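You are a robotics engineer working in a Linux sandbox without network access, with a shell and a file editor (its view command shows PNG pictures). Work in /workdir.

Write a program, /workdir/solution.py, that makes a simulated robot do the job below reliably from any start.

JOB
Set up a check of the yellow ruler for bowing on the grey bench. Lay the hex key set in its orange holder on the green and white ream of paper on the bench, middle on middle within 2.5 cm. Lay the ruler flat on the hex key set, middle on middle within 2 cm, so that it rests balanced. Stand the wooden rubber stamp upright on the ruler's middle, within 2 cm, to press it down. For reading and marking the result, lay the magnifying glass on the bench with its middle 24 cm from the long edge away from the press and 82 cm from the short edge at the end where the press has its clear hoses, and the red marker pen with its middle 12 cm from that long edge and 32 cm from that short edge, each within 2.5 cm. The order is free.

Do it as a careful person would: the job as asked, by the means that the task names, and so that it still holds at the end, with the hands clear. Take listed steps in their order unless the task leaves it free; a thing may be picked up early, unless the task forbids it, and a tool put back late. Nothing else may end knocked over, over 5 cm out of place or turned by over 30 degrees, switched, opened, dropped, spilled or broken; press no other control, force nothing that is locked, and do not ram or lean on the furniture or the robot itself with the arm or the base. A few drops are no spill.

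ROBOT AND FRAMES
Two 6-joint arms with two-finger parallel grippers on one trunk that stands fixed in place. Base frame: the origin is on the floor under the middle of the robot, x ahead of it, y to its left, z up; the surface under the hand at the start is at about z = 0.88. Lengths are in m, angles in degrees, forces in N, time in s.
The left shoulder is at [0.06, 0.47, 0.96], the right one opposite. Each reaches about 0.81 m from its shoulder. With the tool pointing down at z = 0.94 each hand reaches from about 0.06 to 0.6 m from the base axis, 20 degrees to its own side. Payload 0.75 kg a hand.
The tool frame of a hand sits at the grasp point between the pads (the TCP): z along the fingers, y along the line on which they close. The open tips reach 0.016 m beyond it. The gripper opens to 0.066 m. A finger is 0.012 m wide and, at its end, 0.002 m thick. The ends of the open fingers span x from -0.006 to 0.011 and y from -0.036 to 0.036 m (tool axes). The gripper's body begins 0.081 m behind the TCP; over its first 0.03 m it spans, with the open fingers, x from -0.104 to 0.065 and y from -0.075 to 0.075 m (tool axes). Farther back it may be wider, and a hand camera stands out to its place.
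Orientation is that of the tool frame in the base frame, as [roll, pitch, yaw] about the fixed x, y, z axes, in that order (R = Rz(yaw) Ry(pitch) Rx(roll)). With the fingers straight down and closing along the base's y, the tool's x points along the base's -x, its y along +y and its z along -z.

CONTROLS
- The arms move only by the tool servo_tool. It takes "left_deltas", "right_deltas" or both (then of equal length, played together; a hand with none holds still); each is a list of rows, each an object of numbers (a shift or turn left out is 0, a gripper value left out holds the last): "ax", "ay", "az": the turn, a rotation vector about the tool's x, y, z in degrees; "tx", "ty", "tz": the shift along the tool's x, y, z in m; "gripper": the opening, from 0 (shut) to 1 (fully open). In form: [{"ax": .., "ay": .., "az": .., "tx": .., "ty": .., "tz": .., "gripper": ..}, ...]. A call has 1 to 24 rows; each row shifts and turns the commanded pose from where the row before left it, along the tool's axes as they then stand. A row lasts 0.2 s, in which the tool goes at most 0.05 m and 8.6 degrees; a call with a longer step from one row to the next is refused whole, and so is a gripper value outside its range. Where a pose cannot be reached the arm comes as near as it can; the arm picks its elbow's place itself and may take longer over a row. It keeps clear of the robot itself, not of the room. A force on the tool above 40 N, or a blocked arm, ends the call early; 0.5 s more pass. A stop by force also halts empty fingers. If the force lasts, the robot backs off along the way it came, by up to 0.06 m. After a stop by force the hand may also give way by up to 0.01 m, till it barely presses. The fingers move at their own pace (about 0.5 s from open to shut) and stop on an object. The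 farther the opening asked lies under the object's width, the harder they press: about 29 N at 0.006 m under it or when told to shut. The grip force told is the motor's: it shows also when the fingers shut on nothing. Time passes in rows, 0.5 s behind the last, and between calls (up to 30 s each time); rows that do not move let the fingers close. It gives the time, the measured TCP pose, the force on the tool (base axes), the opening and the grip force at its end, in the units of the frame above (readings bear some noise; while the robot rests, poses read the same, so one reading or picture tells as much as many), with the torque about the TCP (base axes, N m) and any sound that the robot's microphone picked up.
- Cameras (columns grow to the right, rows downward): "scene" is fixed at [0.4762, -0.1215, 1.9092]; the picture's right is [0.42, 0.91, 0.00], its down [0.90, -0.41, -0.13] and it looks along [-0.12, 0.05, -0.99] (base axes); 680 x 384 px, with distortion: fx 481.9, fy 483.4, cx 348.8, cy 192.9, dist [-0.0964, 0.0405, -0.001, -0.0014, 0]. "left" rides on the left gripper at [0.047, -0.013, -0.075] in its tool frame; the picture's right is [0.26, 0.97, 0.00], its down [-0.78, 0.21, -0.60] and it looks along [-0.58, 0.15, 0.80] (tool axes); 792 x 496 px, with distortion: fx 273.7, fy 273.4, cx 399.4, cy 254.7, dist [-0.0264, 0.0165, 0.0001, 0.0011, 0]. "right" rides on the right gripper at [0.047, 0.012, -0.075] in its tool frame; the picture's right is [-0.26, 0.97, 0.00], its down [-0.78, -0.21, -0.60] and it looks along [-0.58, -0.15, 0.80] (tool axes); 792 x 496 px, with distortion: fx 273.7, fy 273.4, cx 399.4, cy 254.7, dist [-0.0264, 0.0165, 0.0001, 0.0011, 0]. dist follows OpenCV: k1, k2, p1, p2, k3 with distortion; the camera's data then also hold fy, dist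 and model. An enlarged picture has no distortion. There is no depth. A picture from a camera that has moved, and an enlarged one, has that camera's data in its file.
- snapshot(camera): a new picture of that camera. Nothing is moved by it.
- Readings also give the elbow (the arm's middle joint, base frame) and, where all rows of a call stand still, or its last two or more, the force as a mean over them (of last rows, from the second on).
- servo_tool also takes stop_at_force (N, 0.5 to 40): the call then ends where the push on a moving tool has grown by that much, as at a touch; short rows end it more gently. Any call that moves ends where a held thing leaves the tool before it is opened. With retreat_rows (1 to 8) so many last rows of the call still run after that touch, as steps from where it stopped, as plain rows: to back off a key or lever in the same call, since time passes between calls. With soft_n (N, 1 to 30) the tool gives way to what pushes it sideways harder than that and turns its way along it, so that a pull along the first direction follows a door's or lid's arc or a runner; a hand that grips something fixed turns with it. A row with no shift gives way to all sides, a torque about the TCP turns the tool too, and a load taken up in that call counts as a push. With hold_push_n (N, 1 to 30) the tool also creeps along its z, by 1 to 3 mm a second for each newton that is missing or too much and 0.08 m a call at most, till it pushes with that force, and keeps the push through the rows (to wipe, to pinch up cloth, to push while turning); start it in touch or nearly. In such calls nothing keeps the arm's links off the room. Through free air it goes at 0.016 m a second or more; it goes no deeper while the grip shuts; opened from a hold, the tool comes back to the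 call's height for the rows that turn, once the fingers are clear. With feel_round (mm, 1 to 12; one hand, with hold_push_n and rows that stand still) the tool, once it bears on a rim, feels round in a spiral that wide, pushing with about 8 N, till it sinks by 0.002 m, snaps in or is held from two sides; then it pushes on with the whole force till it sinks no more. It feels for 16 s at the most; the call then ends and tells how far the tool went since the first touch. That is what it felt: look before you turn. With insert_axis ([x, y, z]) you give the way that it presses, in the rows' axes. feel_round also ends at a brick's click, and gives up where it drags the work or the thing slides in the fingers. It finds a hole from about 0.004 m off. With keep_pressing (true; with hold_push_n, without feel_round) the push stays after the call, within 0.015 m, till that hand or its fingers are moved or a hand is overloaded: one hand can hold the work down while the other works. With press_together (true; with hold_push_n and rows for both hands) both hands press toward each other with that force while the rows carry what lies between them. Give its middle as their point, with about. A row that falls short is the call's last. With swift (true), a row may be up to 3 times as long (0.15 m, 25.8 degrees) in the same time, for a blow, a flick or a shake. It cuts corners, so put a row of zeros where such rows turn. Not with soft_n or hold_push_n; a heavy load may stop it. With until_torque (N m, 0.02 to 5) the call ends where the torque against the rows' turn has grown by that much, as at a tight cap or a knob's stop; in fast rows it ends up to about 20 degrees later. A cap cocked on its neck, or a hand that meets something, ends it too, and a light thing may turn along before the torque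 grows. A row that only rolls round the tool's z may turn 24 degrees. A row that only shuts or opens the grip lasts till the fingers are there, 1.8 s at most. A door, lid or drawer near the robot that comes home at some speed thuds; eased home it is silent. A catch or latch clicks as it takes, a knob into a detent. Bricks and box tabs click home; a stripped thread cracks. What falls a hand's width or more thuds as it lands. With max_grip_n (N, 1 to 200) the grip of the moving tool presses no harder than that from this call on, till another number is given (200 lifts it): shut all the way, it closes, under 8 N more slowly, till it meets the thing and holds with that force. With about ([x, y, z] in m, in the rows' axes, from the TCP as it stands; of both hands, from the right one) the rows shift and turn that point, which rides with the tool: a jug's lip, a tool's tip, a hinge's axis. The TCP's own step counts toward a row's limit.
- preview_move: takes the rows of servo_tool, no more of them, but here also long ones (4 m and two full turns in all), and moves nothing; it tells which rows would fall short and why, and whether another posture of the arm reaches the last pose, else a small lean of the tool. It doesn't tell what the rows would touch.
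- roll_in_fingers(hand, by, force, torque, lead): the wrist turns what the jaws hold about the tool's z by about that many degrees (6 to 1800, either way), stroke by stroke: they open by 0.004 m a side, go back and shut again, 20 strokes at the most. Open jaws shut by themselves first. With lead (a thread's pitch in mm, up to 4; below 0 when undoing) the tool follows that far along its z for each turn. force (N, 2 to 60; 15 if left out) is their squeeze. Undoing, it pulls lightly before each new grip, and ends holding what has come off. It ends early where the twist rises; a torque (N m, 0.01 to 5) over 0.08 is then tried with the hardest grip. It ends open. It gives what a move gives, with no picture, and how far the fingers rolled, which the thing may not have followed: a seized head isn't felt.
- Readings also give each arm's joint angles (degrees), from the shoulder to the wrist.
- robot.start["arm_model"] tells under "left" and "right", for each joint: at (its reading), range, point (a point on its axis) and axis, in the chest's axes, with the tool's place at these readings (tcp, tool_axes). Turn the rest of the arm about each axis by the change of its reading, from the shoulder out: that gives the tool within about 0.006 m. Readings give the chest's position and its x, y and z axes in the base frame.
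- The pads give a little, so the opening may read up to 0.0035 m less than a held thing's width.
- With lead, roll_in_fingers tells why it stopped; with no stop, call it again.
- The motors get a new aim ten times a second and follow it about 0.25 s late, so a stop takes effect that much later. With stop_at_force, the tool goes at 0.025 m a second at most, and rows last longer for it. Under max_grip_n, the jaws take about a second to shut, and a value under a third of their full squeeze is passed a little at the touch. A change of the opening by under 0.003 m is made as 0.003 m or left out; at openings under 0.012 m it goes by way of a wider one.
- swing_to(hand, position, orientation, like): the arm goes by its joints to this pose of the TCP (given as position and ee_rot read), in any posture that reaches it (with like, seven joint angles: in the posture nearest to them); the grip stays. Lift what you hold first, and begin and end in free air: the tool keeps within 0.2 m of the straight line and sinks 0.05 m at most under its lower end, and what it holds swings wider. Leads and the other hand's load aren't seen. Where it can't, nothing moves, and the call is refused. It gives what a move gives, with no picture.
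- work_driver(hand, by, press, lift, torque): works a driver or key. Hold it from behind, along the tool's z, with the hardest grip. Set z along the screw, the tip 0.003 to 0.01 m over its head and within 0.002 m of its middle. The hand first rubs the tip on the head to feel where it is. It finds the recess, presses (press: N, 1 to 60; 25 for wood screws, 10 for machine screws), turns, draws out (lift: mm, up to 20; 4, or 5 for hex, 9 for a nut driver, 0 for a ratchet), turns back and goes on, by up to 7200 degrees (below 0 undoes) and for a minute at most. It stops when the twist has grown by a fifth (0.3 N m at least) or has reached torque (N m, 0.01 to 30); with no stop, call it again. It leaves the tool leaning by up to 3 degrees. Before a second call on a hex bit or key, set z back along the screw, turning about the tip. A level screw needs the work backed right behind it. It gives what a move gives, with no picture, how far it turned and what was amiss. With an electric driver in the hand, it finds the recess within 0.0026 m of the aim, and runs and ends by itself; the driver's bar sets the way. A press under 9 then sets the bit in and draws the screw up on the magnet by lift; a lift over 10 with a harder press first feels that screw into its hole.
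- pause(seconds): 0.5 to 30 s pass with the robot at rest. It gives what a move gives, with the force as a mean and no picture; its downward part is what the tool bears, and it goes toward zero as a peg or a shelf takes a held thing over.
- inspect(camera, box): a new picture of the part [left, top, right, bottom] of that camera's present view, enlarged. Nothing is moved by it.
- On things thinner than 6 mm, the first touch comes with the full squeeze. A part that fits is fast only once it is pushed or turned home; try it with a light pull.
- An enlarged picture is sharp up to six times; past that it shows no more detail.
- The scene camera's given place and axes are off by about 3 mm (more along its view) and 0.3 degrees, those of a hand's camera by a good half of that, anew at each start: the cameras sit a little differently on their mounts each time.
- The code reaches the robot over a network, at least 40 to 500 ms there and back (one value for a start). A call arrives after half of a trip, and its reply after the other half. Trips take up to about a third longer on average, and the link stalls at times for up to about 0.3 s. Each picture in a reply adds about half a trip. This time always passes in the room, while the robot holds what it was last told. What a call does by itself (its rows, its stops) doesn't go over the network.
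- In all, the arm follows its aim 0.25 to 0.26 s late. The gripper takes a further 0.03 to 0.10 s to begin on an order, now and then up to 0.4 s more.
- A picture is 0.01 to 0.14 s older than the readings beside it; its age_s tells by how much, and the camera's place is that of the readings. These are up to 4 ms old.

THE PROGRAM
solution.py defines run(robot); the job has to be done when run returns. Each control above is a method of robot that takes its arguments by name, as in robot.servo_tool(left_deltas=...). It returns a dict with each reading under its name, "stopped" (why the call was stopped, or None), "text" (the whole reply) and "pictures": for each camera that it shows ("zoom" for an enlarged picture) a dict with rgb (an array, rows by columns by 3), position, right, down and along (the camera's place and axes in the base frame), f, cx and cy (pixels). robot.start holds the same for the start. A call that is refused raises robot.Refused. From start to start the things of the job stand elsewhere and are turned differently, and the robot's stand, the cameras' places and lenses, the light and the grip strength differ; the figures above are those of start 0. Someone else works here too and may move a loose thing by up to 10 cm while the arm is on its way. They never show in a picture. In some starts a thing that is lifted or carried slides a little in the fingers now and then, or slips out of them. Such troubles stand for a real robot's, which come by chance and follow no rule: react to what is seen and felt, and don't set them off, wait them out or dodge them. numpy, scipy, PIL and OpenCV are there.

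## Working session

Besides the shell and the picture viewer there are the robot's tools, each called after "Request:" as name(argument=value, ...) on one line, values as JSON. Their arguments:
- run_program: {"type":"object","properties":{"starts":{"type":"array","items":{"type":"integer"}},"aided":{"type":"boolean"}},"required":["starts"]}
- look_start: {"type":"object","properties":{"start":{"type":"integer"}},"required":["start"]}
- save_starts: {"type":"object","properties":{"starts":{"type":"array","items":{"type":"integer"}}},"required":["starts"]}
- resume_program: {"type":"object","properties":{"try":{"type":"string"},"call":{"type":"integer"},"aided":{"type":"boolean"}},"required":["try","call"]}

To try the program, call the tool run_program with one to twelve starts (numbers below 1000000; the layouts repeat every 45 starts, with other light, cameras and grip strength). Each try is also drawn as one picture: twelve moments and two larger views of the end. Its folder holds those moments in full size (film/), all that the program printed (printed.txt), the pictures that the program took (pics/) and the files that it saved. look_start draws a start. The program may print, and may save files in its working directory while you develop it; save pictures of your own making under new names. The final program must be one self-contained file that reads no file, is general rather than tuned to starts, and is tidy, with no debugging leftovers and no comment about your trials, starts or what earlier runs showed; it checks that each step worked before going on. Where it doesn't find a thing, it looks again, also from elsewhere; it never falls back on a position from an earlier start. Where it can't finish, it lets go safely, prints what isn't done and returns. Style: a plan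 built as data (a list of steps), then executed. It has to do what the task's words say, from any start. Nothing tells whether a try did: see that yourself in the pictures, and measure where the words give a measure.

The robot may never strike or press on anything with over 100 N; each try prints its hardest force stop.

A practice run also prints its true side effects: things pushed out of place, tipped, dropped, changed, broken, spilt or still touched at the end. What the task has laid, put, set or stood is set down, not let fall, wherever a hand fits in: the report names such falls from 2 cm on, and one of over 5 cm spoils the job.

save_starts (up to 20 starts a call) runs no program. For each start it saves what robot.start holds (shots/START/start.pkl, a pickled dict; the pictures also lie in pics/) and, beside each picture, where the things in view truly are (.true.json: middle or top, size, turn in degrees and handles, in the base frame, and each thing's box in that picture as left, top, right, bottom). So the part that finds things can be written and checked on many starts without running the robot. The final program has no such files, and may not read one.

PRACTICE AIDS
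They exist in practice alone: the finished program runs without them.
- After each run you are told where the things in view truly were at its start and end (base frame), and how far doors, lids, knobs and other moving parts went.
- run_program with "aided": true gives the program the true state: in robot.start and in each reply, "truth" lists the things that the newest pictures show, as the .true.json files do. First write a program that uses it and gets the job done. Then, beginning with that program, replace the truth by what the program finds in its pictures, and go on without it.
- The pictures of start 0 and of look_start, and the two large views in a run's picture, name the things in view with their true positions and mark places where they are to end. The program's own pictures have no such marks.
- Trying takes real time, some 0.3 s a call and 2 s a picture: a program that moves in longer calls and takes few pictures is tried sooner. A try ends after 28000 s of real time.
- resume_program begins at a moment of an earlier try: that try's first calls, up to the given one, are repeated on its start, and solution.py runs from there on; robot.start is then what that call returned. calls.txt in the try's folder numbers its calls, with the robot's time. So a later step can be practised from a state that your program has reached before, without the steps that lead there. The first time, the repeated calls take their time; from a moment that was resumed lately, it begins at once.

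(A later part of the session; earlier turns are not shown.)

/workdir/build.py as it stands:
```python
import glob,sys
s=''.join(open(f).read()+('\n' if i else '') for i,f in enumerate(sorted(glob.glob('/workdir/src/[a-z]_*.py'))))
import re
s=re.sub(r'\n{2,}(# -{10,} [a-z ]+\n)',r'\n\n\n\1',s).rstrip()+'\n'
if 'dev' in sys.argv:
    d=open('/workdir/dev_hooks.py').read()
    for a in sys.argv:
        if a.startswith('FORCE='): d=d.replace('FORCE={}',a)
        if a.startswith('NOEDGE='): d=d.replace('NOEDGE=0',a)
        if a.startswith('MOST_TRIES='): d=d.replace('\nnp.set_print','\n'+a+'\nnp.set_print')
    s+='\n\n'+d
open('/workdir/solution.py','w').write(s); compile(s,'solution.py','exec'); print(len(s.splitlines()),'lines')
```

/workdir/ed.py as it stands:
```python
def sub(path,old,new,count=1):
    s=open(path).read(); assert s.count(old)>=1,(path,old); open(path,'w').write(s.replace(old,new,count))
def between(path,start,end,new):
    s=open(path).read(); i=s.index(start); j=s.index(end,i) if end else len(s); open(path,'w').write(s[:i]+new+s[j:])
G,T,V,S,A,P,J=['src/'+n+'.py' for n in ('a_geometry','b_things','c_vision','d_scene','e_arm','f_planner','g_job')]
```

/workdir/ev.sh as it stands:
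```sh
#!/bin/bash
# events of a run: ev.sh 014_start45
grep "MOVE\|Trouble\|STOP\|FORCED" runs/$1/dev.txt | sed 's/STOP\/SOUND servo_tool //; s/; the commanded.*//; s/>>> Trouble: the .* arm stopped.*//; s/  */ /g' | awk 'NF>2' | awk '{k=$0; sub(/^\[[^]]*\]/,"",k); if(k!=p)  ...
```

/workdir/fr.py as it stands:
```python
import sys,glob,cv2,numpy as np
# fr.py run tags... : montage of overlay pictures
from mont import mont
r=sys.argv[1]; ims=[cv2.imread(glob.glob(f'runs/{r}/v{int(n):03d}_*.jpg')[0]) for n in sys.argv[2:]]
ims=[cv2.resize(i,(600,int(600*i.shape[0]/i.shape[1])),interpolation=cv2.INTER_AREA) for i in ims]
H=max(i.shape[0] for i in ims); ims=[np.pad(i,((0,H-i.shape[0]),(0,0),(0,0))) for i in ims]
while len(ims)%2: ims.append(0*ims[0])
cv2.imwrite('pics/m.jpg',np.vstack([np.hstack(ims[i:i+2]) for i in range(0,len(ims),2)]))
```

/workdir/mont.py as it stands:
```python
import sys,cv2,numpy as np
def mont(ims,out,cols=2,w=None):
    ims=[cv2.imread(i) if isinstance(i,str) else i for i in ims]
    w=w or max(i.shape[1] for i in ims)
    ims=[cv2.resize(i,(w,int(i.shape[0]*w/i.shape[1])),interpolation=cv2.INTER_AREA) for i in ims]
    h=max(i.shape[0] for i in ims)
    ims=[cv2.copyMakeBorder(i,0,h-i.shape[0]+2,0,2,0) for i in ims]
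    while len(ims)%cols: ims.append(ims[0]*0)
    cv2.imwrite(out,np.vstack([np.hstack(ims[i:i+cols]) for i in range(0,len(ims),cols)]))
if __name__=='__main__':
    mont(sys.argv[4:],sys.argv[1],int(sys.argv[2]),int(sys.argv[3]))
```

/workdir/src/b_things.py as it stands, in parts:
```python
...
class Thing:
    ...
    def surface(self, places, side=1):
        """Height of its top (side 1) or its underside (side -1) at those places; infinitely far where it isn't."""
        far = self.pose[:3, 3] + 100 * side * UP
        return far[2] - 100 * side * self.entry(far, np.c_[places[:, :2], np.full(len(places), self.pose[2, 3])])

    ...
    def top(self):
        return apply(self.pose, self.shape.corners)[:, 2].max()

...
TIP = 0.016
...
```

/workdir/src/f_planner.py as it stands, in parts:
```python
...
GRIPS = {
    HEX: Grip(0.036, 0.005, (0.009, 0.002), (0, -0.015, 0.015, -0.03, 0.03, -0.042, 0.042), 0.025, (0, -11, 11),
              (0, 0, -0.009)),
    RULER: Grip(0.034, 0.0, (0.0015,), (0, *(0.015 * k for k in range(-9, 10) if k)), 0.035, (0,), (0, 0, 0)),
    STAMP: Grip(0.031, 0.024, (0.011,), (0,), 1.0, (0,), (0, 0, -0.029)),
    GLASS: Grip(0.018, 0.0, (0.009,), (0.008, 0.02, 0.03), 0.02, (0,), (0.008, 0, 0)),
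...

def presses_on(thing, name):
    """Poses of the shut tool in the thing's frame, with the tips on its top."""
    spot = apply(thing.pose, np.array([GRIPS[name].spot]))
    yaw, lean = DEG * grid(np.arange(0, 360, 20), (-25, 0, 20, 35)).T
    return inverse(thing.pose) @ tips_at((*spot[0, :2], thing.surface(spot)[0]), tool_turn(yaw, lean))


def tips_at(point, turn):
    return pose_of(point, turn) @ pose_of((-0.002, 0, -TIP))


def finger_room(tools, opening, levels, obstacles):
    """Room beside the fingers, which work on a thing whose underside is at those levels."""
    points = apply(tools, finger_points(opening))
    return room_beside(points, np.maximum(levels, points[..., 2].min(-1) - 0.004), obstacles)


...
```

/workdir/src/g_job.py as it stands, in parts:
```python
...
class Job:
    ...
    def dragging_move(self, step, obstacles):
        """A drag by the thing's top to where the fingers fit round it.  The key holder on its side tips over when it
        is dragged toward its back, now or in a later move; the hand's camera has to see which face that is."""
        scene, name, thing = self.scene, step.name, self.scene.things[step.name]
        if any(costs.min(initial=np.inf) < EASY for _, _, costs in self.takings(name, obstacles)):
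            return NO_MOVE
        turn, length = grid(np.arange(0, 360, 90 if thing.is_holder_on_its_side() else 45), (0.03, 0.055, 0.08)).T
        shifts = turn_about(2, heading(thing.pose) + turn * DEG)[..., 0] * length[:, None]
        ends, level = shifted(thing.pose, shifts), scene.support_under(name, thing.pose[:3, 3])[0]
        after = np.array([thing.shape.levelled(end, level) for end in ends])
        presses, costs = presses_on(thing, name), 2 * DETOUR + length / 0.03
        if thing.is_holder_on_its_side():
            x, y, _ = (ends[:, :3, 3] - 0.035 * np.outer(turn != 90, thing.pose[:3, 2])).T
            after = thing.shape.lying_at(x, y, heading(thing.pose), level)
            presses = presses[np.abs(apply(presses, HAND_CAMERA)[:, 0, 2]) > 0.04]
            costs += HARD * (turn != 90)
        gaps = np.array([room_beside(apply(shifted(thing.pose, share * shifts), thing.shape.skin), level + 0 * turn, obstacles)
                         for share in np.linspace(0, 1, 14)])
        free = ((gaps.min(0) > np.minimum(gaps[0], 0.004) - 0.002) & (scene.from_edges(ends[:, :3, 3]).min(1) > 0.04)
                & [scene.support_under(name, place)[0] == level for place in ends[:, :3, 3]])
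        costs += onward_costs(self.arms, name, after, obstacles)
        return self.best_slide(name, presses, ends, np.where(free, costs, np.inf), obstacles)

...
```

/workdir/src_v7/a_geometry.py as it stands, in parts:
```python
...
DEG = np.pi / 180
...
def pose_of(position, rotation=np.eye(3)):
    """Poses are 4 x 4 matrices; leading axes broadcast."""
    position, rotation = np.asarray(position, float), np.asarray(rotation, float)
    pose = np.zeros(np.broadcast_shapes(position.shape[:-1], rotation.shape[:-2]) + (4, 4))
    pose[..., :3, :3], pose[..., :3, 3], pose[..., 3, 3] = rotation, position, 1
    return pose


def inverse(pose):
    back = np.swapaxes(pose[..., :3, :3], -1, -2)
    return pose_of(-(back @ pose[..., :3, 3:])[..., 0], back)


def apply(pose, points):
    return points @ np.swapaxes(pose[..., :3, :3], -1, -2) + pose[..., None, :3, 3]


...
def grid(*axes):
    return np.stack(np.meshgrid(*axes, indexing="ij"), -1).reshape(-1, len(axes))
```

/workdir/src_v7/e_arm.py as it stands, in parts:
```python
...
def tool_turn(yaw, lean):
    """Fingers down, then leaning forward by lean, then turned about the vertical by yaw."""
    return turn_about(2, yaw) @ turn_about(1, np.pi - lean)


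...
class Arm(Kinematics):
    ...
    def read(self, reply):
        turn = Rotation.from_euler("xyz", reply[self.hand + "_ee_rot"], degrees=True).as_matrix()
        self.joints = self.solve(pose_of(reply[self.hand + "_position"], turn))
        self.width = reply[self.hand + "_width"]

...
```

Request:
run_program(starts=[209,210,211,212,213,214,225,226,227,228,229,230])

```text
start 209: the program ran to its end; ended at 834 s after 578 calls; force stops 0; side effects: marker was dropped, not set down; marker pen was let fall 5 cm into its place; picture: runs/035_start209/film.png
truly, at the start (base frame, m): hex key set middle [0.357, 0.239, 0.894], turned -180.0 degrees; ream of paper middle [0.457, 0.075, 0.906], turned -8.0 degrees; ruler middle [0.361, -0.191, 0.881], turned -180.0 degrees; rubber stamp middle [0.326, -0.247, 0.919], turned -180.0 degrees; magnifying glass middle [0.369, -0.428, 0.889], turned -180.0 degrees; layout bench top [0.57, -0.28, 0.88], turned -180.0 degrees; marker pen middle [0.348, 0.432, 0.889], turned -180.0 degrees
truly, at the end (base frame, m): hex key set middle [0.45, 0.058, 0.946], turned -49.0 degrees; ream of paper middle [0.452, 0.056, 0.906], turned -9.0 degrees; ruler middle [0.451, 0.058, 0.962], turned -130.0 degrees; rubber stamp middle [0.454, 0.061, 1.002], turned -130.0 degrees; magnifying glass middle [0.453, -0.296, 0.889], turned -139.0 degrees; layout bench top [0.57, -0.28, 0.88], turned -180.0 degrees; marker pen middle [0.341, 0.206, 0.889], turned 171.0 degrees
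truly, parts that move: air blast knob turns from -120 (shut) to 120 (open) degrees: 0 at the start, 0 to 0 on the way, 0 at the end
Trouble: dropped on purpose.
All is done.

start 210: the program ran to its end; ended at 635 s after 514 calls; force stops 0; side effects: none; picture: runs/035_start210/film.png
truly, at the start (base frame, m): hex key set middle [0.503, 0.217, 0.894], turned 180.0 degrees; ream of paper middle [0.52, -0.01, 0.906], turned 180.0 degrees; ruler middle [0.367, -0.174, 0.881], turned 180.0 degrees; rubber stamp middle [0.6, -0.27, 0.919], turned 180.0 degrees; magnifying glass middle [0.42, -0.444, 0.889], turned 180.0 degrees; layout bench top [0.62, -0.33, 0.88], turned 180.0 degrees; marker pen middle [0.391, 0.369, 0.889], turned 180.0 degrees; blank blue card middle [0.67, 0.195, 0.88], its own corners [[0.57, 0.347, 0.88], [0.56, 0.05, 0.88], [0.77, 0.043, 0.88], [0.78, 0.339, 0.88]], 100% lying open
truly, at the end (base frame, m): hex key set middle [0.522, -0.01, 0.946], turned 131.0 degrees; ream of paper middle [0.52, -0.01, 0.906], turned 180.0 degrees; ruler middle [0.521, -0.01, 0.962], turned -131.0 degrees; rubber stamp middle [0.522, -0.009, 1.002], turned -130.0 degrees; magnifying glass middle [0.505, -0.354, 0.889], turned -140.0 degrees; layout bench top [0.62, -0.33, 0.88], turned 180.0 degrees; marker pen middle [0.392, 0.148, 0.889], turned -180.0 degrees
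truly, parts that move: air blast knob turns from -120 (shut) to 120 (open) degrees: 0 at the start, 0 to 0 on the way, 0 at the end; head stop knob turns from 0 (shut) to 270 (open) degrees: 0 at the start, 0 to 0 on the way, 0 at the end
Trouble: dropped on purpose.
Trouble: the marker pen is not where it was.
All is done.

start 211: the program ran to its end; ended at 740 s after 484 calls; force stops 0; side effects: none; picture: runs/035_start211/film.png
truly, at the start (base frame, m): hex key set middle [0.46, 0.195, 0.894], turned -180.0 degrees; ream of paper middle [0.443, 0.023, 0.906], turned -167.0 degrees; ruler middle [0.409, -0.198, 0.881], turned -180.0 degrees; rubber stamp middle [0.364, -0.272, 0.919], turned -180.0 degrees; magnifying glass middle [0.343, -0.548, 0.889], turned 180.0 degrees; layout bench top [0.62, -0.33, 0.88], turned -180.0 degrees; marker pen middle [0.444, 0.33, 0.889], turned -180.0 degrees
truly, at the end (base frame, m): hex key set middle [0.444, 0.021, 0.946], turned 133.0 degrees; ream of paper middle [0.443, 0.023, 0.906], turned -167.0 degrees; ruler middle [0.445, 0.021, 0.962], turned -129.0 degrees; rubber stamp middle [0.444, 0.023, 1.002], turned 2.0 degrees; magnifying glass middle [0.504, -0.351, 0.889], turned -107.0 degrees; layout bench top [0.62, -0.33, 0.88], turned -180.0 degrees; marker pen middle [0.392, 0.154, 0.889], turned -166.0 degrees
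Trouble: dropped on purpose.
All is done.

start 212: the program ran to its end; ended at 1040 s after 744 calls; force stops 0; side effects: stamp tipped; stamp was dropped, not set down; stamp was not pressed home; picture: runs/035_start212/film.png
truly, at the start (base frame, m): hex key set middle [0.398, 0.178, 0.894], turned 180.0 degrees; ream of paper middle [0.454, -0.037, 0.906], turned -3.0 degrees; ruler middle [0.314, -0.186, 0.881], turned 180.0 degrees; rubber stamp middle [0.455, -0.294, 0.919], turned 180.0 degrees; magnifying glass middle [0.379, -0.467, 0.889], turned 180.0 degrees; layout bench top [0.57, -0.33, 0.88], turned 180.0 degrees; marker pen middle [0.334, 0.27, 0.889], turned 180.0 degrees; blank blue card middle [0.62, 0.195, 0.88], its own corners [[0.52, 0.347, 0.88], [0.51, 0.05, 0.88], [0.72, 0.043, 0.88], [0.73, 0.339, 0.88]], 100% lying open
truly, at the end (base frame, m): hex key set middle [0.453, -0.037, 0.946], turned 127.0 degrees; ream of paper middle [0.454, -0.037, 0.906], turned -3.0 degrees; ruler middle [0.452, -0.038, 0.962], turned -135.0 degrees; rubber stamp middle [0.502, -0.115, 0.958], turned -142.0 degrees; magnifying glass middle [0.453, -0.351, 0.889], turned 87.0 degrees; layout bench top [0.57, -0.33, 0.88], turned 180.0 degrees; marker pen middle [0.34, 0.15, 0.889], turned 137.0 degrees
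truly, parts that move: air blast knob turns from -120 (shut) to 120 (open) degrees: 0 at the start, 0 to 0 on the way, 0 at the end
Trouble: dropped on purpose.
Not to be seen: rubber stamp.
Trouble: no way was found to go on.
Not done: rubber stamp.

start 213: the program ran to its end; ended at 910 s after 596 calls; force stops 0; side effects: none; picture: runs/035_start213/film.png
truly, at the start (base frame, m): hex key set middle [0.436, 0.251, 0.894], turned 180.0 degrees; ream of paper middle [0.52, 0.04, 0.906], turned 180.0 degrees; ruler middle [0.475, -0.101, 0.881], turned 180.0 degrees; rubber stamp middle [0.619, -0.251, 0.919], turned 180.0 degrees; magnifying glass middle [0.428, -0.455, 0.889], turned 180.0 degrees; layout bench top [0.62, -0.28, 0.88], turned 180.0 degrees; marker pen middle [0.483, 0.454, 0.889], turned 180.0 degrees
truly, at the end (base frame, m): hex key set middle [0.519, 0.041, 0.946], turned 140.0 degrees; ream of paper middle [0.52, 0.04, 0.906], turned 180.0 degrees; ruler middle [0.517, 0.041, 0.962], turned -130.0 degrees; rubber stamp middle [0.52, 0.042, 1.002], turned -51.0 degrees; magnifying glass middle [0.507, -0.301, 0.889], turned -140.0 degrees; layout bench top [0.62, -0.28, 0.88], turned 180.0 degrees; marker pen middle [0.391, 0.199, 0.89], turned 160.0 degrees
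truly, parts that move: air blast knob turns from -120 (shut) to 120 (open) degrees: 0 at the start, 0 to 0 on the way, 0 at the end; spray bottle trigger turns from 0 (shut) to 20 (open) degrees: -0 at the start, -0 to -0 on the way, -0 at the end; head stop knob turns from 0 (shut) to 270 (open) degrees: 0 at the start, 0 to 0 on the way, 0 at the end; start button slides from 0 (shut) to 4 (open) mm: -0 at the start, -0 to -0 on the way, -0 at the end; main switch turns from 0 (shut) to 90 (open) degrees: 90 at the start, 90 to 90 on the way, 90 at the end; stop button slides from 0 (shut) to 4 (open) mm: -0 at the start, -0 to -0 on the way, -0 at the end; temperature dial turns from -120 (shut) to 120 (open) degrees: 0 at the start, 0 to 0 on the way, 0 at the end
Trouble: dropped on purpose.
Trouble: the marker pen is not where it was.
All is done.

start 214: the program ran to its end; ended at 1108 s after 744 calls; force stops 0; side effects: none; picture: runs/035_start214/film.png
truly, at the start (base frame, m): hex key set middle [0.433, 0.143, 0.894], turned -180.0 degrees; ream of paper middle [0.467, -0.106, 0.906], turned -4.0 degrees; ruler middle [0.371, -0.284, 0.881], turned -180.0 degrees; rubber stamp middle [0.394, -0.401, 0.919], turned -180.0 degrees; magnifying glass middle [0.346, -0.54, 0.889], turned -180.0 degrees; layout bench top [0.57, -0.38, 0.88], turned -180.0 degrees; marker pen middle [0.393, 0.28, 0.889], turned -180.0 degrees; finished work tray middle [0.615, -0.545, 0.895], turned -90.0 degrees; gold flower proof card middle [0.615, -0.545, 0.884], its own corners [[0.51, -0.397, 0.884], [0.51, -0.694, 0.884], [0.72, -0.694, 0.884], [0.72, -0.397, 0.884]], 100% lying open; blank blue card middle [0.62, 0.145, 0.88], its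 own corners [[0.52, 0.297, 0.88], [0.51, 0.0, 0.88], [0.72, -0.007, 0.88], [0.73, 0.29, 0.88]], 100% lying open
truly, at the end (base frame, m): hex key set middle [0.465, -0.105, 0.946], turned 16.0 degrees; ream of paper middle [0.467, -0.106, 0.906], turned -4.0 degrees; ruler middle [0.464, -0.106, 0.961], turned -103.0 degrees; rubber stamp middle [0.465, -0.107, 1.002], turned -82.0 degrees; magnifying glass middle [0.456, -0.409, 0.889], turned 86.0 degrees; layout bench top [0.57, -0.38, 0.88], turned -180.0 degrees; marker pen middle [0.343, 0.098, 0.889], turned 115.0 degrees
truly, parts that move: air blast knob turns from -120 (shut) to 120 (open) degrees: 0 at the start, 0 to 0 on the way, 0 at the end; head stop knob turns from 0 (shut) to 270 (open) degrees: 0 at the start, 0 to 0 on the way, 0 at the end; start button slides from 0 (shut) to 4 (open) mm: -0 at the start, -0 to -0 on the way, -0 at the end; main switch turns from 0 (shut) to 90 (open) degrees: 90 at the start, 90 to 90 on the way, 90 at the end
Trouble: dropped on purpose.
Trouble: the ruler is not where it was.
All is done.

start 225: the program ran to its end; ended at 592 s after 501 calls; force stops 0; side effects: none; picture: runs/035_start225/film.png
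truly, at the start (base frame, m): hex key set middle [0.459, 0.183, 0.894], turned -180.0 degrees; ream of paper middle [0.52, 0.04, 0.906], turned 180.0 degrees; ruler middle [0.381, -0.101, 0.881], turned -180.0 degrees; rubber stamp middle [0.512, -0.202, 0.919], turned -180.0 degrees; magnifying glass middle [0.383, -0.42, 0.889], turned -180.0 degrees; layout bench top [0.62, -0.28, 0.88], turned -180.0 degrees; marker pen middle [0.46, 0.276, 0.889], turned -180.0 degrees; finished work tray middle [0.665, -0.445, 0.895], turned -90.0 degrees; gold flower proof card middle [0.665, -0.445, 0.884], its own corners [[0.56, -0.297, 0.884], [0.56, -0.594, 0.884], [0.77, -0.594, 0.884], [0.77, -0.297, 0.884]], 100% lying open
truly, at the end (base frame, m): hex key set middle [0.521, 0.04, 0.946], turned 140.0 degrees; ream of paper middle [0.52, 0.04, 0.906], turned 180.0 degrees; ruler middle [0.521, 0.044, 0.962], turned 111.0 degrees; rubber stamp middle [0.522, 0.046, 1.002], turned -1.0 degrees; magnifying glass middle [0.506, -0.305, 0.889], turned -140.0 degrees; layout bench top [0.62, -0.28, 0.88], turned -180.0 degrees; marker pen middle [0.388, 0.198, 0.889], turned -130.0 degrees
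truly, parts that move: air blast knob turns from -120 (shut) to 120 (open) degrees: 0 at the start, 0 to 0 on the way, 0 at the end
Trouble: dropped on purpose.
All is done.

start 226: the program ran to its end; ended at 1766 s after 1519 calls; force stops 0; side effects: stamp tipped; stamp was not pressed home; picture: runs/035_start226/film.png
truly, at the start (base frame, m): hex key set middle [0.353, 0.247, 0.894], turned 180.0 degrees; ream of paper middle [0.52, 0.04, 0.906], turned 180.0 degrees; ruler middle [0.373, -0.16, 0.881], turned 180.0 degrees; rubber stamp middle [0.44, -0.241, 0.919], turned 180.0 degrees; magnifying glass middle [0.375, -0.386, 0.889], turned 180.0 degrees; layout bench top [0.62, -0.28, 0.88], turned 180.0 degrees; marker pen middle [0.465, 0.388, 0.889], turned 180.0 degrees
truly, at the end (base frame, m): hex key set middle [0.519, 0.041, 0.946], turned 139.0 degrees; ream of paper middle [0.52, 0.04, 0.906], turned 180.0 degrees; ruler middle [0.614, 0.057, 0.934], turned -75.0 degrees; rubber stamp middle [0.626, 0.057, 0.955], turned 14.0 degrees; magnifying glass middle [0.507, -0.303, 0.889], turned -129.0 degrees; layout bench top [0.62, -0.28, 0.88], turned 180.0 degrees; marker pen middle [0.393, 0.197, 0.889], turned 180.0 degrees
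truly, parts that move: air blast knob turns from -120 (shut) to 120 (open) degrees: 0 at the start, 0 to 0 on the way, 0 at the end; spray bottle trigger turns from 0 (shut) to 20 (open) degrees: -0 at the start, -0 to -0 on the way, -0 at the end
Trouble: dropped on purpose.
Trouble: the rubber stamp is not where it was.
Trouble: the rubber stamp is not in the left hand as it should be.
Trouble: the rubber stamp is not in the right hand as it should be.
Trouble: the ruler is not where it was.
Not to be seen: rubber stamp.
Trouble: no way was found to go on.
Not done: ruler, rubber stamp.

start 227: the program ran to its end; ended at 1133 s after 674 calls; force stops 0; side effects: none; picture: runs/035_start227/film.png
truly, at the start (base frame, m): hex key set middle [0.441, 0.22, 0.894], turned -180.0 degrees; ream of paper middle [0.505, -0.04, 0.906], turned 171.0 degrees; ruler middle [0.366, -0.258, 0.881], turned -180.0 degrees; rubber stamp middle [0.532, -0.205, 0.919], turned -180.0 degrees; magnifying glass middle [0.367, -0.45, 0.889], turned -180.0 degrees; layout bench top [0.62, -0.33, 0.88], turned -180.0 degrees; marker pen middle [0.447, 0.316, 0.889], turned -180.0 degrees
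truly, at the end (base frame, m): hex key set middle [0.504, -0.039, 0.946], turned 131.0 degrees; ream of paper middle [0.505, -0.04, 0.906], turned 171.0 degrees; ruler middle [0.501, -0.042, 0.962], turned -105.0 degrees; rubber stamp middle [0.504, -0.041, 1.002], turned 91.0 degrees; magnifying glass middle [0.504, -0.35, 0.889], turned -139.0 degrees; layout bench top [0.62, -0.33, 0.88], turned -180.0 degrees; marker pen middle [0.392, 0.149, 0.889], turned 152.0 degrees
truly, parts that move: air blast knob turns from -120 (shut) to 120 (open) degrees: 0 at the start, 0 to 0 on the way, 0 at the end; head stop knob turns from 0 (shut) to 270 (open) degrees: 0 at the start, 0 to 0 on the way, 0 at the end; start button slides from 0 (shut) to 4 (open) mm: -0 at the start, -0 to -0 on the way, -0 at the end; main switch turns from 0 (shut) to 90 (open) degrees: 90 at the start, 90 to 90 on the way, 90 at the end
Trouble: dropped on purpose.
Trouble: the magnifying glass is not where it was.
Trouble: the ruler is not where it was.
All is done.

start 228: the program ran to its end; ended at 1759 s after 1287 calls; force stops 2, the hardest at 40 N; side effects: none; picture: runs/035_start228/film.png
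truly, at the start (base frame, m): hex key set middle [0.492, 0.14, 0.894], turned -180.0 degrees; ream of paper middle [0.52, -0.06, 0.906], turned 180.0 degrees; ruler middle [0.39, -0.206, 0.881], turned -180.0 degrees; rubber stamp middle [0.381, -0.28, 0.919], turned -180.0 degrees; magnifying glass middle [0.436, -0.487, 0.889], turned -180.0 degrees; layout bench top [0.62, -0.38, 0.88], turned -180.0 degrees; marker pen middle [0.391, 0.341, 0.889], turned -180.0 degrees
truly, at the end (base frame, m): hex key set middle [0.616, 0.101, 0.899], turned -170.0 degrees; ream of paper middle [0.52, -0.06, 0.906], turned -180.0 degrees; ruler middle [0.39, -0.206, 0.881], turned -180.0 degrees; rubber stamp middle [0.381, -0.28, 0.919], turned -180.0 degrees; magnifying glass middle [0.504, -0.408, 0.889], turned -110.0 degrees; layout bench top [0.62, -0.38, 0.88], turned -180.0 degrees; marker pen middle [0.39, 0.096, 0.89], turned -180.0 degrees
truly, parts that move: air blast knob turns from -120 (shut) to 120 (open) degrees: 0 at the start, 0 to 0 on the way, 0 at the end; spray bottle trigger turns from 0 (shut) to 20 (open) degrees: -0 at the start, -0 to -0 on the way, -0 at the end
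Trouble: dropped on purpose.
Trouble: the marker pen is not where it was.
Trouble: the hex key set lies the other way round.
Trouble: the left arm stopped in row 2 (left hand): the force on the tool passed its limit
Not done: hex key set, ruler, rubber stamp.

start 229: the program ran to its end; ended at 726 s after 553 calls; force stops 0; side effects: none; picture: runs/035_start229/film.png
truly, at the start (base frame, m): hex key set middle [0.311, 0.083, 0.894], turned -180.0 degrees; ream of paper middle [0.47, -0.06, 0.906], turned 180.0 degrees; ruler middle [0.328, -0.204, 0.881], turned -180.0 degrees; rubber stamp middle [0.394, -0.253, 0.919], turned -180.0 degrees; magnifying glass middle [0.32, -0.472, 0.889], turned -180.0 degrees; layout bench top [0.57, -0.38, 0.88], turned -180.0 degrees; marker pen middle [0.397, 0.269, 0.889], turned -180.0 degrees; blank blue card middle [0.62, 0.145, 0.88], its own corners [[0.52, 0.297, 0.88], [0.51, 0.0, 0.88], [0.72, -0.007, 0.88], [0.73, 0.29, 0.88]], 100% lying open
truly, at the end (base frame, m): hex key set middle [0.472, -0.06, 0.946], turned 130.0 degrees; ream of paper middle [0.47, -0.06, 0.906], turned 180.0 degrees; ruler middle [0.473, -0.058, 0.962], turned -133.0 degrees; rubber stamp middle [0.473, -0.058, 1.002], turned -139.0 degrees; magnifying glass middle [0.458, -0.396, 0.889], turned -111.0 degrees; layout bench top [0.57, -0.38, 0.88], turned -180.0 degrees; marker pen middle [0.336, 0.099, 0.889], turned -179.0 degrees
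truly, parts that move: air blast knob turns from -120 (shut) to 120 (open) degrees: 0 at the start, 0 to 0 on the way, 0 at the end
Trouble: dropped on purpose.
All is done.

start 230: the program ran to its end; ended at 1005 s after 651 calls; force stops 0; side effects: none; picture: runs/035_start230/film.png
truly, at the start (base frame, m): hex key set middle [0.303, 0.177, 0.894], turned 180.0 degrees; ream of paper middle [0.505, -0.049, 0.906], turned -180.0 degrees; ruler middle [0.318, -0.2, 0.881], turned 180.0 degrees; rubber stamp middle [0.478, -0.246, 0.919], turned 180.0 degrees; magnifying glass middle [0.377, -0.42, 0.889], turned 180.0 degrees; layout bench top [0.57, -0.38, 0.88], turned 180.0 degrees; marker pen middle [0.34, 0.323, 0.889], turned 180.0 degrees; blank blue card middle [0.62, 0.145, 0.88], its own corners [[0.52, 0.297, 0.88], [0.51, 0.0, 0.88], [0.72, -0.007, 0.88], [0.73, 0.289, 0.88]], 100% lying open
truly, at the end (base frame, m): hex key set middle [0.506, -0.05, 0.946], turned -60.0 degrees; ream of paper middle [0.505, -0.049, 0.906], turned -180.0 degrees; ruler middle [0.504, -0.052, 0.962], turned -140.0 degrees; rubber stamp middle [0.503, -0.05, 1.002], turned 0.0 degrees; magnifying glass middle [0.456, -0.401, 0.889], turned -110.0 degrees; layout bench top [0.57, -0.38, 0.88], turned 180.0 degrees; marker pen middle [0.342, 0.096, 0.889], turned 80.0 degrees
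truly, parts that move: air blast knob turns from -120 (shut) to 120 (open) degrees: 0 at the start, 0 to 0 on the way, 0 at the end
Trouble: the hex key set is not where it was.
Trouble: dropped on purpose.
Not to be seen: rubber stamp.
All is done.
```

```bash
cd /workdir && ./ev.sh 035_start209 | cut -c1-120; ./ev.sh 035_start228 | cut -c1-110 | head -24;  grep "survey" runs/035_start228/dev.txt | sed 's/rea.*hex:/ hex:/; s/rul.*//; s/mar.*//; s/mag.*//' | cut -c1-110 | awk '{print $3,$4,$5,$6}' | tr '\n' ';'
```

```text
[11 t4] MOVE ream of paper left cost 0.3 SLIDE lean 30 up 1 roll 0 s -27 to [459.7 57.3 906.2] yaw 173
[55 t72] MOVE hex key set left cost 1.0 lean 15 up 1 roll 0 s -1 to [456.9 56.4 946.5] yaw 131
[76 t122] FORCED DROP hex key set 40 46 [449.7 85.9 978.3]
[78 t125] >>> Trouble: dropped on purpose.
[90 t137] MOVE hex key set left cost 0.1 lean 15 up 1 roll 0 s -1 to [456.6 56.5 946.5] yaw 131
[145 t214] MOVE marker pen left cost 1.8 lean 15 up 1 roll 0 s -44 to [343.1 205.6 889.2] yaw -9
[169 t256] FORCED DROP marker pen 16 18 [353.8 236.6 960.6]
[171 t259] >>> Trouble: dropped on purpose.
[182 t268] MOVE marker pen left cost 2.0 lean 15 up 1 roll 0 s -44 to [343.1 205.6 889.2] yaw -9
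[246 t352] MOVE ruler right cost 1.4 lean 38 up 1 roll 0 s 18 to [455.4 57.1 962. ] yaw -129
[272 t402] FORCED DROP ruler 14 43 [ 401.7 -137.6 1018.7]
[274 t405] >>> Trouble: dropped on purpose.
[286 t417] MOVE ruler right cost 0.9 lean 38 up 1 roll 0 s -3 to [455.3 57.1 962. ] yaw 51
[342 t497] MOVE rubber stamp right cost 1.4 lean 45 up 1 roll 0 s -2 to [ 455.2 58. 1002.5] yaw 41
[361 t531] FORCED DROP rubber stamp 16 28 [ 415.1 -88.4 1023.7]
[362 t533] None t: 532.6 / left_position: [0.1001, 0.2801, 1.1176] / left_ee_rot: [179.9, -0.5, 110.2] / left_force: [-0
[363 t534] >>> Trouble: dropped on purpose.
[376 t546] MOVE rubber stamp right cost 1.3 lean 45 up 1 roll 0 s -2 to [ 455.2 58. 1002.5] yaw 51
[446 t620] MOVE magnifying glass right cost 0.9 lean 23 up 1 roll 0 s 8 to [ 460.2 -298.3 889. ] yaw 41
[477 t695] FORCED DROP magnifying glass 4 15 [ 384.9 -421. 937.2]
[479 t698] >>> Trouble: dropped on purpose.
[510 t709] MOVE magnifying glass right cost 0.9 lean 23 up 1 roll 0 s 8 to [ 460.2 -298.3 889. ] yaw 41
[10 t4] MOVE hex key set left cost 2.0 lean 45 up 1 roll 0 s -18 to [521.5 -61.8 946.5] yaw -50
[32 t45] FORCED DROP hex key set 12 28 [508.1 72.6 976.3]
[34 t47] >>> Trouble: dropped on purpose.
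[50 t59] MOVE marker pen left cost 0.2 lean 0 up 1 roll 0 s 2 to [391.3 96.7 889.2] yaw -0
[73 t95] FORCED DROP marker pen 9 21 [412.9 261.6 914.3]
[75 t98] >>> Trouble: dropped on purpose.
[87 t108] MOVE marker pen left cost 0.2 lean 0 up 1 roll 0 s 2 to [391.3 96.7 889.2] yaw -0
[94 t124] >>> Trouble: the marker pen is not where it was.
[105 t133] MOVE marker pen left cost 0.3 lean 0 up 1 roll 0 s 2 to [391.3 96.7 889.2] yaw -0
[167 t207] MOVE magnifying glass right cost 2.6 lean 0 up 1 roll 0 s 10 to [ 505.6 -403.1 889. ] yaw -90
[194 t243] FORCED DROP magnifying glass 3 32 [ 440.1 -488. 915.1]
[196 t245] >>> Trouble: dropped on purpose.
[208 t257] MOVE magnifying glass right cost 2.6 lean 0 up 1 roll 0 s 22 to [ 505.6 -403.1 889. ] yaw 70
[263 t321] MOVE hex key set left cost 9.2 SLIDE lean 110 up 0 roll -49 s -3 to [544.7 124.4 898. ] yaw 1
[276 t350] >>> Trouble: the hex key set lies the other way round.
[286 t360] MOVE hex key set left cost 22.2 SLIDE lean -55 up 0 roll 49 s 6 to [544.1 149.4 898. ] yaw -179
[340 t425] MOVE hex key set left cost 9.3 SLIDE lean 110 up 0 roll 1 s 0 to [529.3 179.5 898. ] yaw 31
[353 t457] >>> Trouble: the hex key set lies the other way round.
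[363 t466] MOVE hex key set left cost 11.1 SLIDE lean -70 up 0 roll -1 s -0 to [560.3 128.2 898. ] yaw -149
[407 t524] MOVE hex key set left cost 9.6 SLIDE lean 110 up 0 roll 40 s 2 to [525.6 184.5 898. ] yaw 30
[420 t555] >>> Trouble: the hex key set lies the other way round.
[430 t565] MOVE hex key set left cost 11.1 SLIDE lean -55 up 0 roll 20 s 3 to [555.2 132.3 898. ] yaw -150
[470 t622] MOVE hex key set left cost 12.6 SLIDE lean -55 up 0 roll -11 s -1 to [565.8 110.7 898. ] yaw -159
[521 t685] MOVE hex key set left cost 10.2 SLIDE lean 125 up 0 roll -33 s -4 to [547.2 151.9 898. ] yaw 17
survey v1 hex:0.493,0.139,0.880,-0 ;survey v8 hex:0.545,0.094,0.880,1RP[90. 0.];survey v14 hex:0.545,0.094,0.880,1RP[90. 0.];survey v19 hex:0.545,0.094,0.880,1RP[90. 0.];survey v30 hex:0.545,0.094,0.880,1RP[90. 0.];survey v37 hex:0.545,0.094,0.880,1RP[90. 0.];survey v48 hex:0.545,0.094,0.880,1RP[90. 0.];survey v54 hex:0.545,0.094,0.880,-179RP[90. 0.];survey v60 hex:0.545,0.154,0.880,31RP[90. 0.];survey v66 hex:0.545,0.154,0.880,-149RP[90. 0.];survey v72 hex:0.540,0.158,0.880,30RP[90. 0.];survey v78 hex:0.540,0.158,0.880,-150RP[90. 0.];survey v84 hex:0.555,0.139,0.880,-159RP[90. 0.];survey v90 hex:0.556,0.123,0.880,17RP[90. 0.];survey v96 hex:0.556,0.123,0.880,-163RP[90. 0.];survey v102 hex:0.560,0.104,0.880,-165RP[90. 0.];survey v108 hex:0.546,0.159,0.880,-148RP[90. 0.];survey v114 hex:0.558,0.133,0.880,-157RP[90. 0.];survey v120 hex:0.559,0.122,0.880,21RP[90. 0.];survey v126 hex:0.559,0.122,0.880,-159RP[90. 0.];survey v132 hex:0.571,0.107,0.880,-163RP[90. 0.];survey v138 hex:0.561,0.152,0.880,-162RP[90. 0.];survey v144 hex:0.574,0.127,0.880,-164RP[90. 0.];survey v150 hex:0.594,0.091,0.880,-157RP[90. 0.];survey v156 hex:0.601,0.082,0.880,21RP[90. 0.];survey v162 hex:0.601,0.082,0.880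,-159RP[90. 0.];survey v168 hex:0.585,0.147,0.880,-167RP[90. 0.];survey v174 hex:0.605,0.111,0.880,-163RP[90. 0.];survey v180 hex:0.607,0.112,0.880,-164RP[90. 0.];survey v186 hex:0.611,0.115,0.880,13RP[90. 0.];survey v192 hex:0.611,0.115,0.880,-167RP[90. 0.];survey v198 hex:0.612,0.114,0.880,-167RP[90. 0.];survey v204 hex:0.617,0.100,0.880,10RP[90. 0.];
```

```bash
cd /workdir && grep "touch z" runs/035_start228/dev.txt | tail -19 | cut -c1-110 | head -8; sed -n '/^\[182 /,/^\[246 /p' runs/035_start209/dev.txt | grep -v "line\|look v\|settled\|shares\|check" | cut -c1-150; python3 fr.py 035_start228 53 59 65 71
```

```text
[307 t396]     touch z [9.1 8.  6.7 6.6 6.5 6.4 6.4] xy [ 0.6 -1.8]
[383 t503]     touch z [6.8 4.7 4.8 4.9 4.4 4.5] xy [ 1.4 -2.1]
[451 t602]     touch z [9.6 8.4 6.  6.1 6.1 5.9 5.8] xy [ 2.  -1.3]
[497 t664]     touch z [10.3 10.6  7.5  6.2  6.1  6.3  6.2  5.9] xy [ 0.2 -4.7]
[569 t766]     touch z [8.  6.2 5.2 4.6 4.8 4.8] xy [ 0.7 -0.8]
[609 t822]     touch z [9.6 8.6 6.3 6.5 6.5 6.4 6.4] xy [ 1.2 -1.4]
[659 t888]     touch z [8.8 7.3 7.3 6.8 6.4 6.4 6.4] xy [-0.8 -3.2]
[700 t945]     touch z [9.8 6.6 6.3 6.4 6.5 6.4 6.4] xy [ 0.9 -1.3]
[182 t268] survey v31  rea:0.457,0.057,0.880,171 rul:0.368,-0.193,0.880,0 rub:0.333,-0.249,0.880,0 mag:0.378,-0.430,0.880,0 hex:0.455,0.057,0.932,131 
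[182 t268]    miss {'hex': 1, 'mar': 37, 'rul': 265, 'mag': 158}
[182 t268] MOVE marker pen left cost 2.0 lean 15 up 1 roll 0 s -44 to [343.1 205.6 889.2] yaw -9
[182 t268] >>> The left hand carries the marker pen.
[183 t275]     grip 38.2 -> 38.1 f 0.1 moved [ 0.3 -0.6  1.8 -0.1  0.2  0.1]
[184 t280]   travelled left off [-0.3 -0.1 63.3 -0.1  0.1 -0.1] q [-52. -11. 117.  18.  61. -45.]
[188 t284]   travelled left off [-1.1 -0.5  5.4 -0.2 -0.1 -0.1] q [-53.  -6. 124.  20.  50. -49.]
[206 t305]     touch z [9.7 8.7 7.5 4.3 2.7 2.7 2.7] xy [ 1.7 -0.3]
[208 t307]     grip 0.0 -> 18.9 f 33.0 moved [ 0.3 -0.8  0.8 -0.1 -0.1  0.2]
[209 t310]   travelled left off [-0.4  0.  54.7 -0.   0.   0.3] q [-57.  -6. 116.  19.  58. -50.]
[211 t310]     load v39 share 0.5706256553391718 change in tool axes [ 1.6 -0.5  3.5 -0.   0.3 -0.4] width 18.9
[221 t323]     load v41 share 0.8649641913765345 change in tool axes [-0.1  0.   0.4 -0.  -0.1 -0. ] width 18.9
[234 t340]     touch z [ 8.9  8.6  6.9  4.4  2.3 -0.7 -1.3 -1.5] xy [ 1.5 -2.1]
[236 t343]     grip 30.0 -> 30.0 f 0.1 moved [ 1.3 -0.1  2.  -0.5 -0.2 -0. ]
[238 t350]   travelled left off [-0.7  2.  -1.9  0.1 -0.  -0. ] q [-83. -31. 108.   7. 101.  -9.]
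[246 t352] survey v42  rea:0.457,0.057,0.880,171 rul:0.368,-0.193,0.880,0 rub:0.333,-0.249,0.880,0 mag:0.378,-0.430,0.880,0 hex:0.455,0.057,0.932,131 
```

View /workdir/pics/m.jpg

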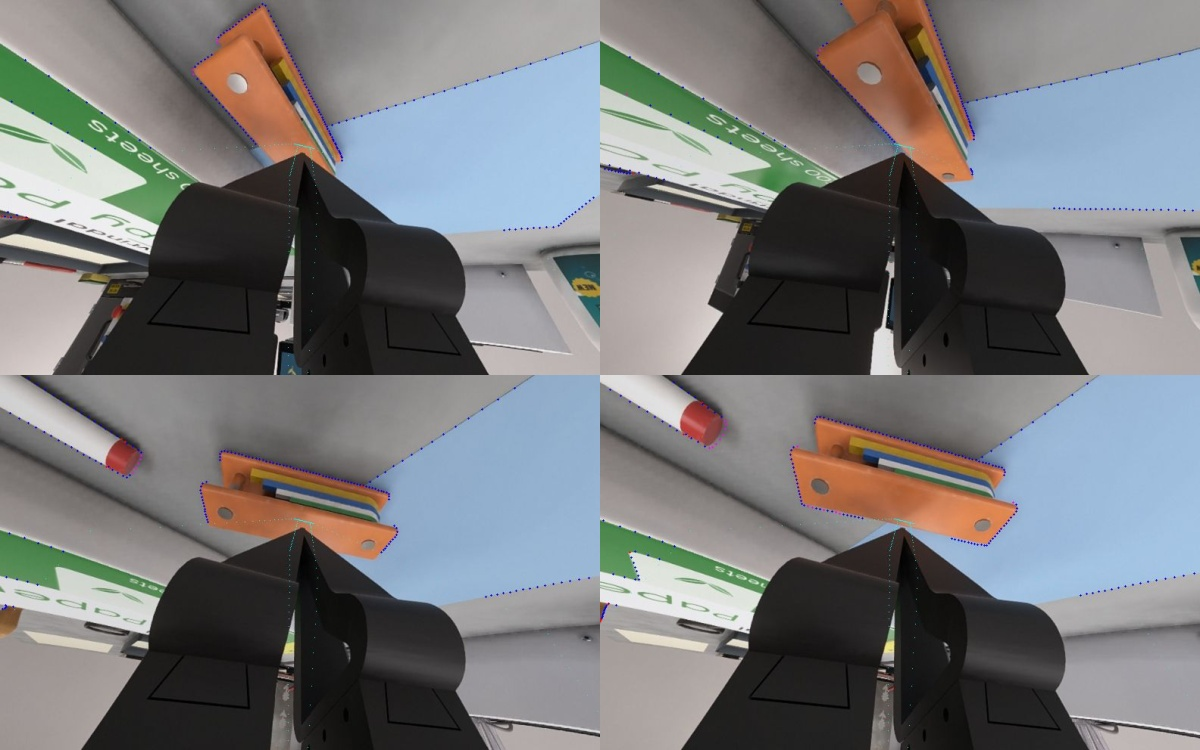

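```bash
cd /workdir && cat > p1.py <<'E'
exec(open('ed.py').read())
between(P,'def presses_on(','def finger_room(','''def presses_on(thing, name):
    """Poses of the shut tool in the thing's frame, with the tips' lowest edge on its top."""
    spot = apply(thing.pose, np.array([GRIPS[name].spot]))
    yaw, lean = DEG * grid(np.arange(0, 360, 20), (-25, 10, 20, 35)).T
    tools = tips_at((*spot[0, :2], thing.surface(spot)[0]), tool_turn(yaw, lean), 0.002 + 0.006 * np.sign(lean))
    return inverse(thing.pose) @ tools


def tips_at(point, turn, across=0.002):
    """The tool's poses with that place across the tips' ends (along the tool's x) at the point."""
    return pose_of(point, turn) @ pose_of(-np.stack(np.broadcast_arrays(across, 0, TIP), -1))


''')
sub(P,'(0, 0, -0.009)),','(0, 0, -0.0105)),')
sub(J,'[:, 0, 2]) > 0.04]','[:, 0, 2]) > 0.07]')
E
python3 p1.py && python3 build.py dev; ./ev.sh 035_start212 | cut -c1-110 | tail -12; grep "survey" runs/035_start212/dev.txt | tail -8 | sed 's/rea.*rub:/ rub:/' | cut -c1-110; sed -n '254,263p' runs/035_start228/calls.txt | tr '\n' ';'
```

```text
1966 lines
[185 t228] MOVE ruler right cost 1.8 lean 38 up 1 roll 0 s -33 to [450.2 -41.9 962. ] yaw 47
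[218 t271] FORCED DROP ruler 5 36 [ 312.8 -191.4 927.8]
[220 t274] >>> Trouble: dropped on purpose.
[232 t284] MOVE ruler right cost 1.8 lean 30 up 1 roll 0 s -31 to [450.2 -41.9 962. ] yaw 47
[291 t351] MOVE rubber stamp right cost 0.3 lean 30 up 1 roll 0 s -1 to [ 449.1 -42.5 1002.5] yaw 36
[311 t381] FORCED DROP rubber stamp 20 22 [ 459.6 -68. 1034.8]
[313 t384] >>> Trouble: dropped on purpose.
[376 t490] MOVE magnifying glass right cost 1.5 lean 7 up 1 roll 0 s 10 to [ 447.6 -357.2 889. ] yaw -94
[400 t518] FORCED DROP magnifying glass 7 35 [ 380.8 -466.2 944.3]
[402 t521] >>> Trouble: dropped on purpose.
[464 t624] MOVE magnifying glass right cost 1.5 lean 7 up 1 roll 0 s 10 to [ 447.6 -357.2 889. ] yaw -94
[573 t776] >>> Trouble: no way was found to go on.
[232 t284] survey v43   rub:0.450,-0.299,0.880,0 mag:0.375,-0.472,0.880,-1 hex:0.450,-0.042,0.932,-53 mar:0.33
[291 t351] survey v54   rub:0.450,-0.299,0.880,0 mag:0.375,-0.472,0.880,-1 hex:0.450,-0.042,0.932,-54 mar:0.33
[376 t490] survey v66  rea:0.451,-0.042,0.880,176 mag:0.375,-0.472,0.880,-1 hex:0.451,-0.042,0.932,-54 mar:0.3
[464 t624] survey v78  rea:0.451,-0.042,0.880,176 hex:0.451,-0.042,0.932,-54 mar:0.337,0.144,0.880,-43 rul:0.4
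[573 t776] survey v95  rea:0.451,-0.042,0.880,176 hex:0.451,-0.042,0.932,-54 mar:0.337,0.144,0.880,-43 rul:0.4
[630 t864] survey v102  rea:0.451,-0.042,0.880,176 hex:0.451,-0.042,0.932,-54 mar:0.337,0.144,0.880,-43 rul:0.
[687 t951] survey v109  rea:0.451,-0.042,0.880,176 hex:0.451,-0.042,0.932,-54 mar:0.337,0.144,0.880,-43 rul:0.
[744 t1040] survey v116  rea:0.451,-0.042,0.880,176 hex:0.451,-0.042,0.932,-54 mar:0.337,0.144,0.880,-43 rul:0
254 316.5 s servo_tool;255 319.9 s servo_tool;256 320.8 s swing_to;257 320.9 s snapshot;258 321.0 s inspect;259 321.2 s inspect;260 321.5 s inspect;261 321.7 s inspect;262 322.0 s inspect;263 322.4 s inspect;
```

Request:
resume_program(try="035_start228", call=255)

```text
start 228: the program ran to its end; ended at 1930 s after 1159 calls; force stops 0; side effects: hex key set was dropped, not set down; hex key set was let fall 7 cm into its place; picture: runs/036_start228/film.png
truly, at the start (base frame, m): hex key set middle [0.492, 0.14, 0.894], turned -180.0 degrees; ream of paper middle [0.52, -0.06, 0.906], turned 180.0 degrees; ruler middle [0.39, -0.206, 0.881], turned -180.0 degrees; rubber stamp middle [0.381, -0.28, 0.919], turned -180.0 degrees; magnifying glass middle [0.436, -0.487, 0.889], turned -180.0 degrees; layout bench top [0.62, -0.38, 0.88], turned -180.0 degrees; marker pen middle [0.391, 0.341, 0.889], turned -180.0 degrees
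truly, at the end (base frame, m): hex key set middle [0.543, 0.129, 0.898], turned -180.0 degrees; ream of paper middle [0.52, -0.06, 0.906], turned -180.0 degrees; ruler middle [0.39, -0.206, 0.881], turned -180.0 degrees; rubber stamp middle [0.381, -0.28, 0.919], turned -180.0 degrees; magnifying glass middle [0.504, -0.408, 0.889], turned -110.0 degrees; layout bench top [0.62, -0.38, 0.88], turned -180.0 degrees; marker pen middle [0.39, 0.096, 0.89], turned -180.0 degrees
truly, parts that move: air blast knob turns from -120 (shut) to 120 (open) degrees: 0 at the start, 0 to 0 on the way, 0 at the end
Trouble: the hex key set lies the other way round.
Not done: hex key set, ruler, rubber stamp.
```

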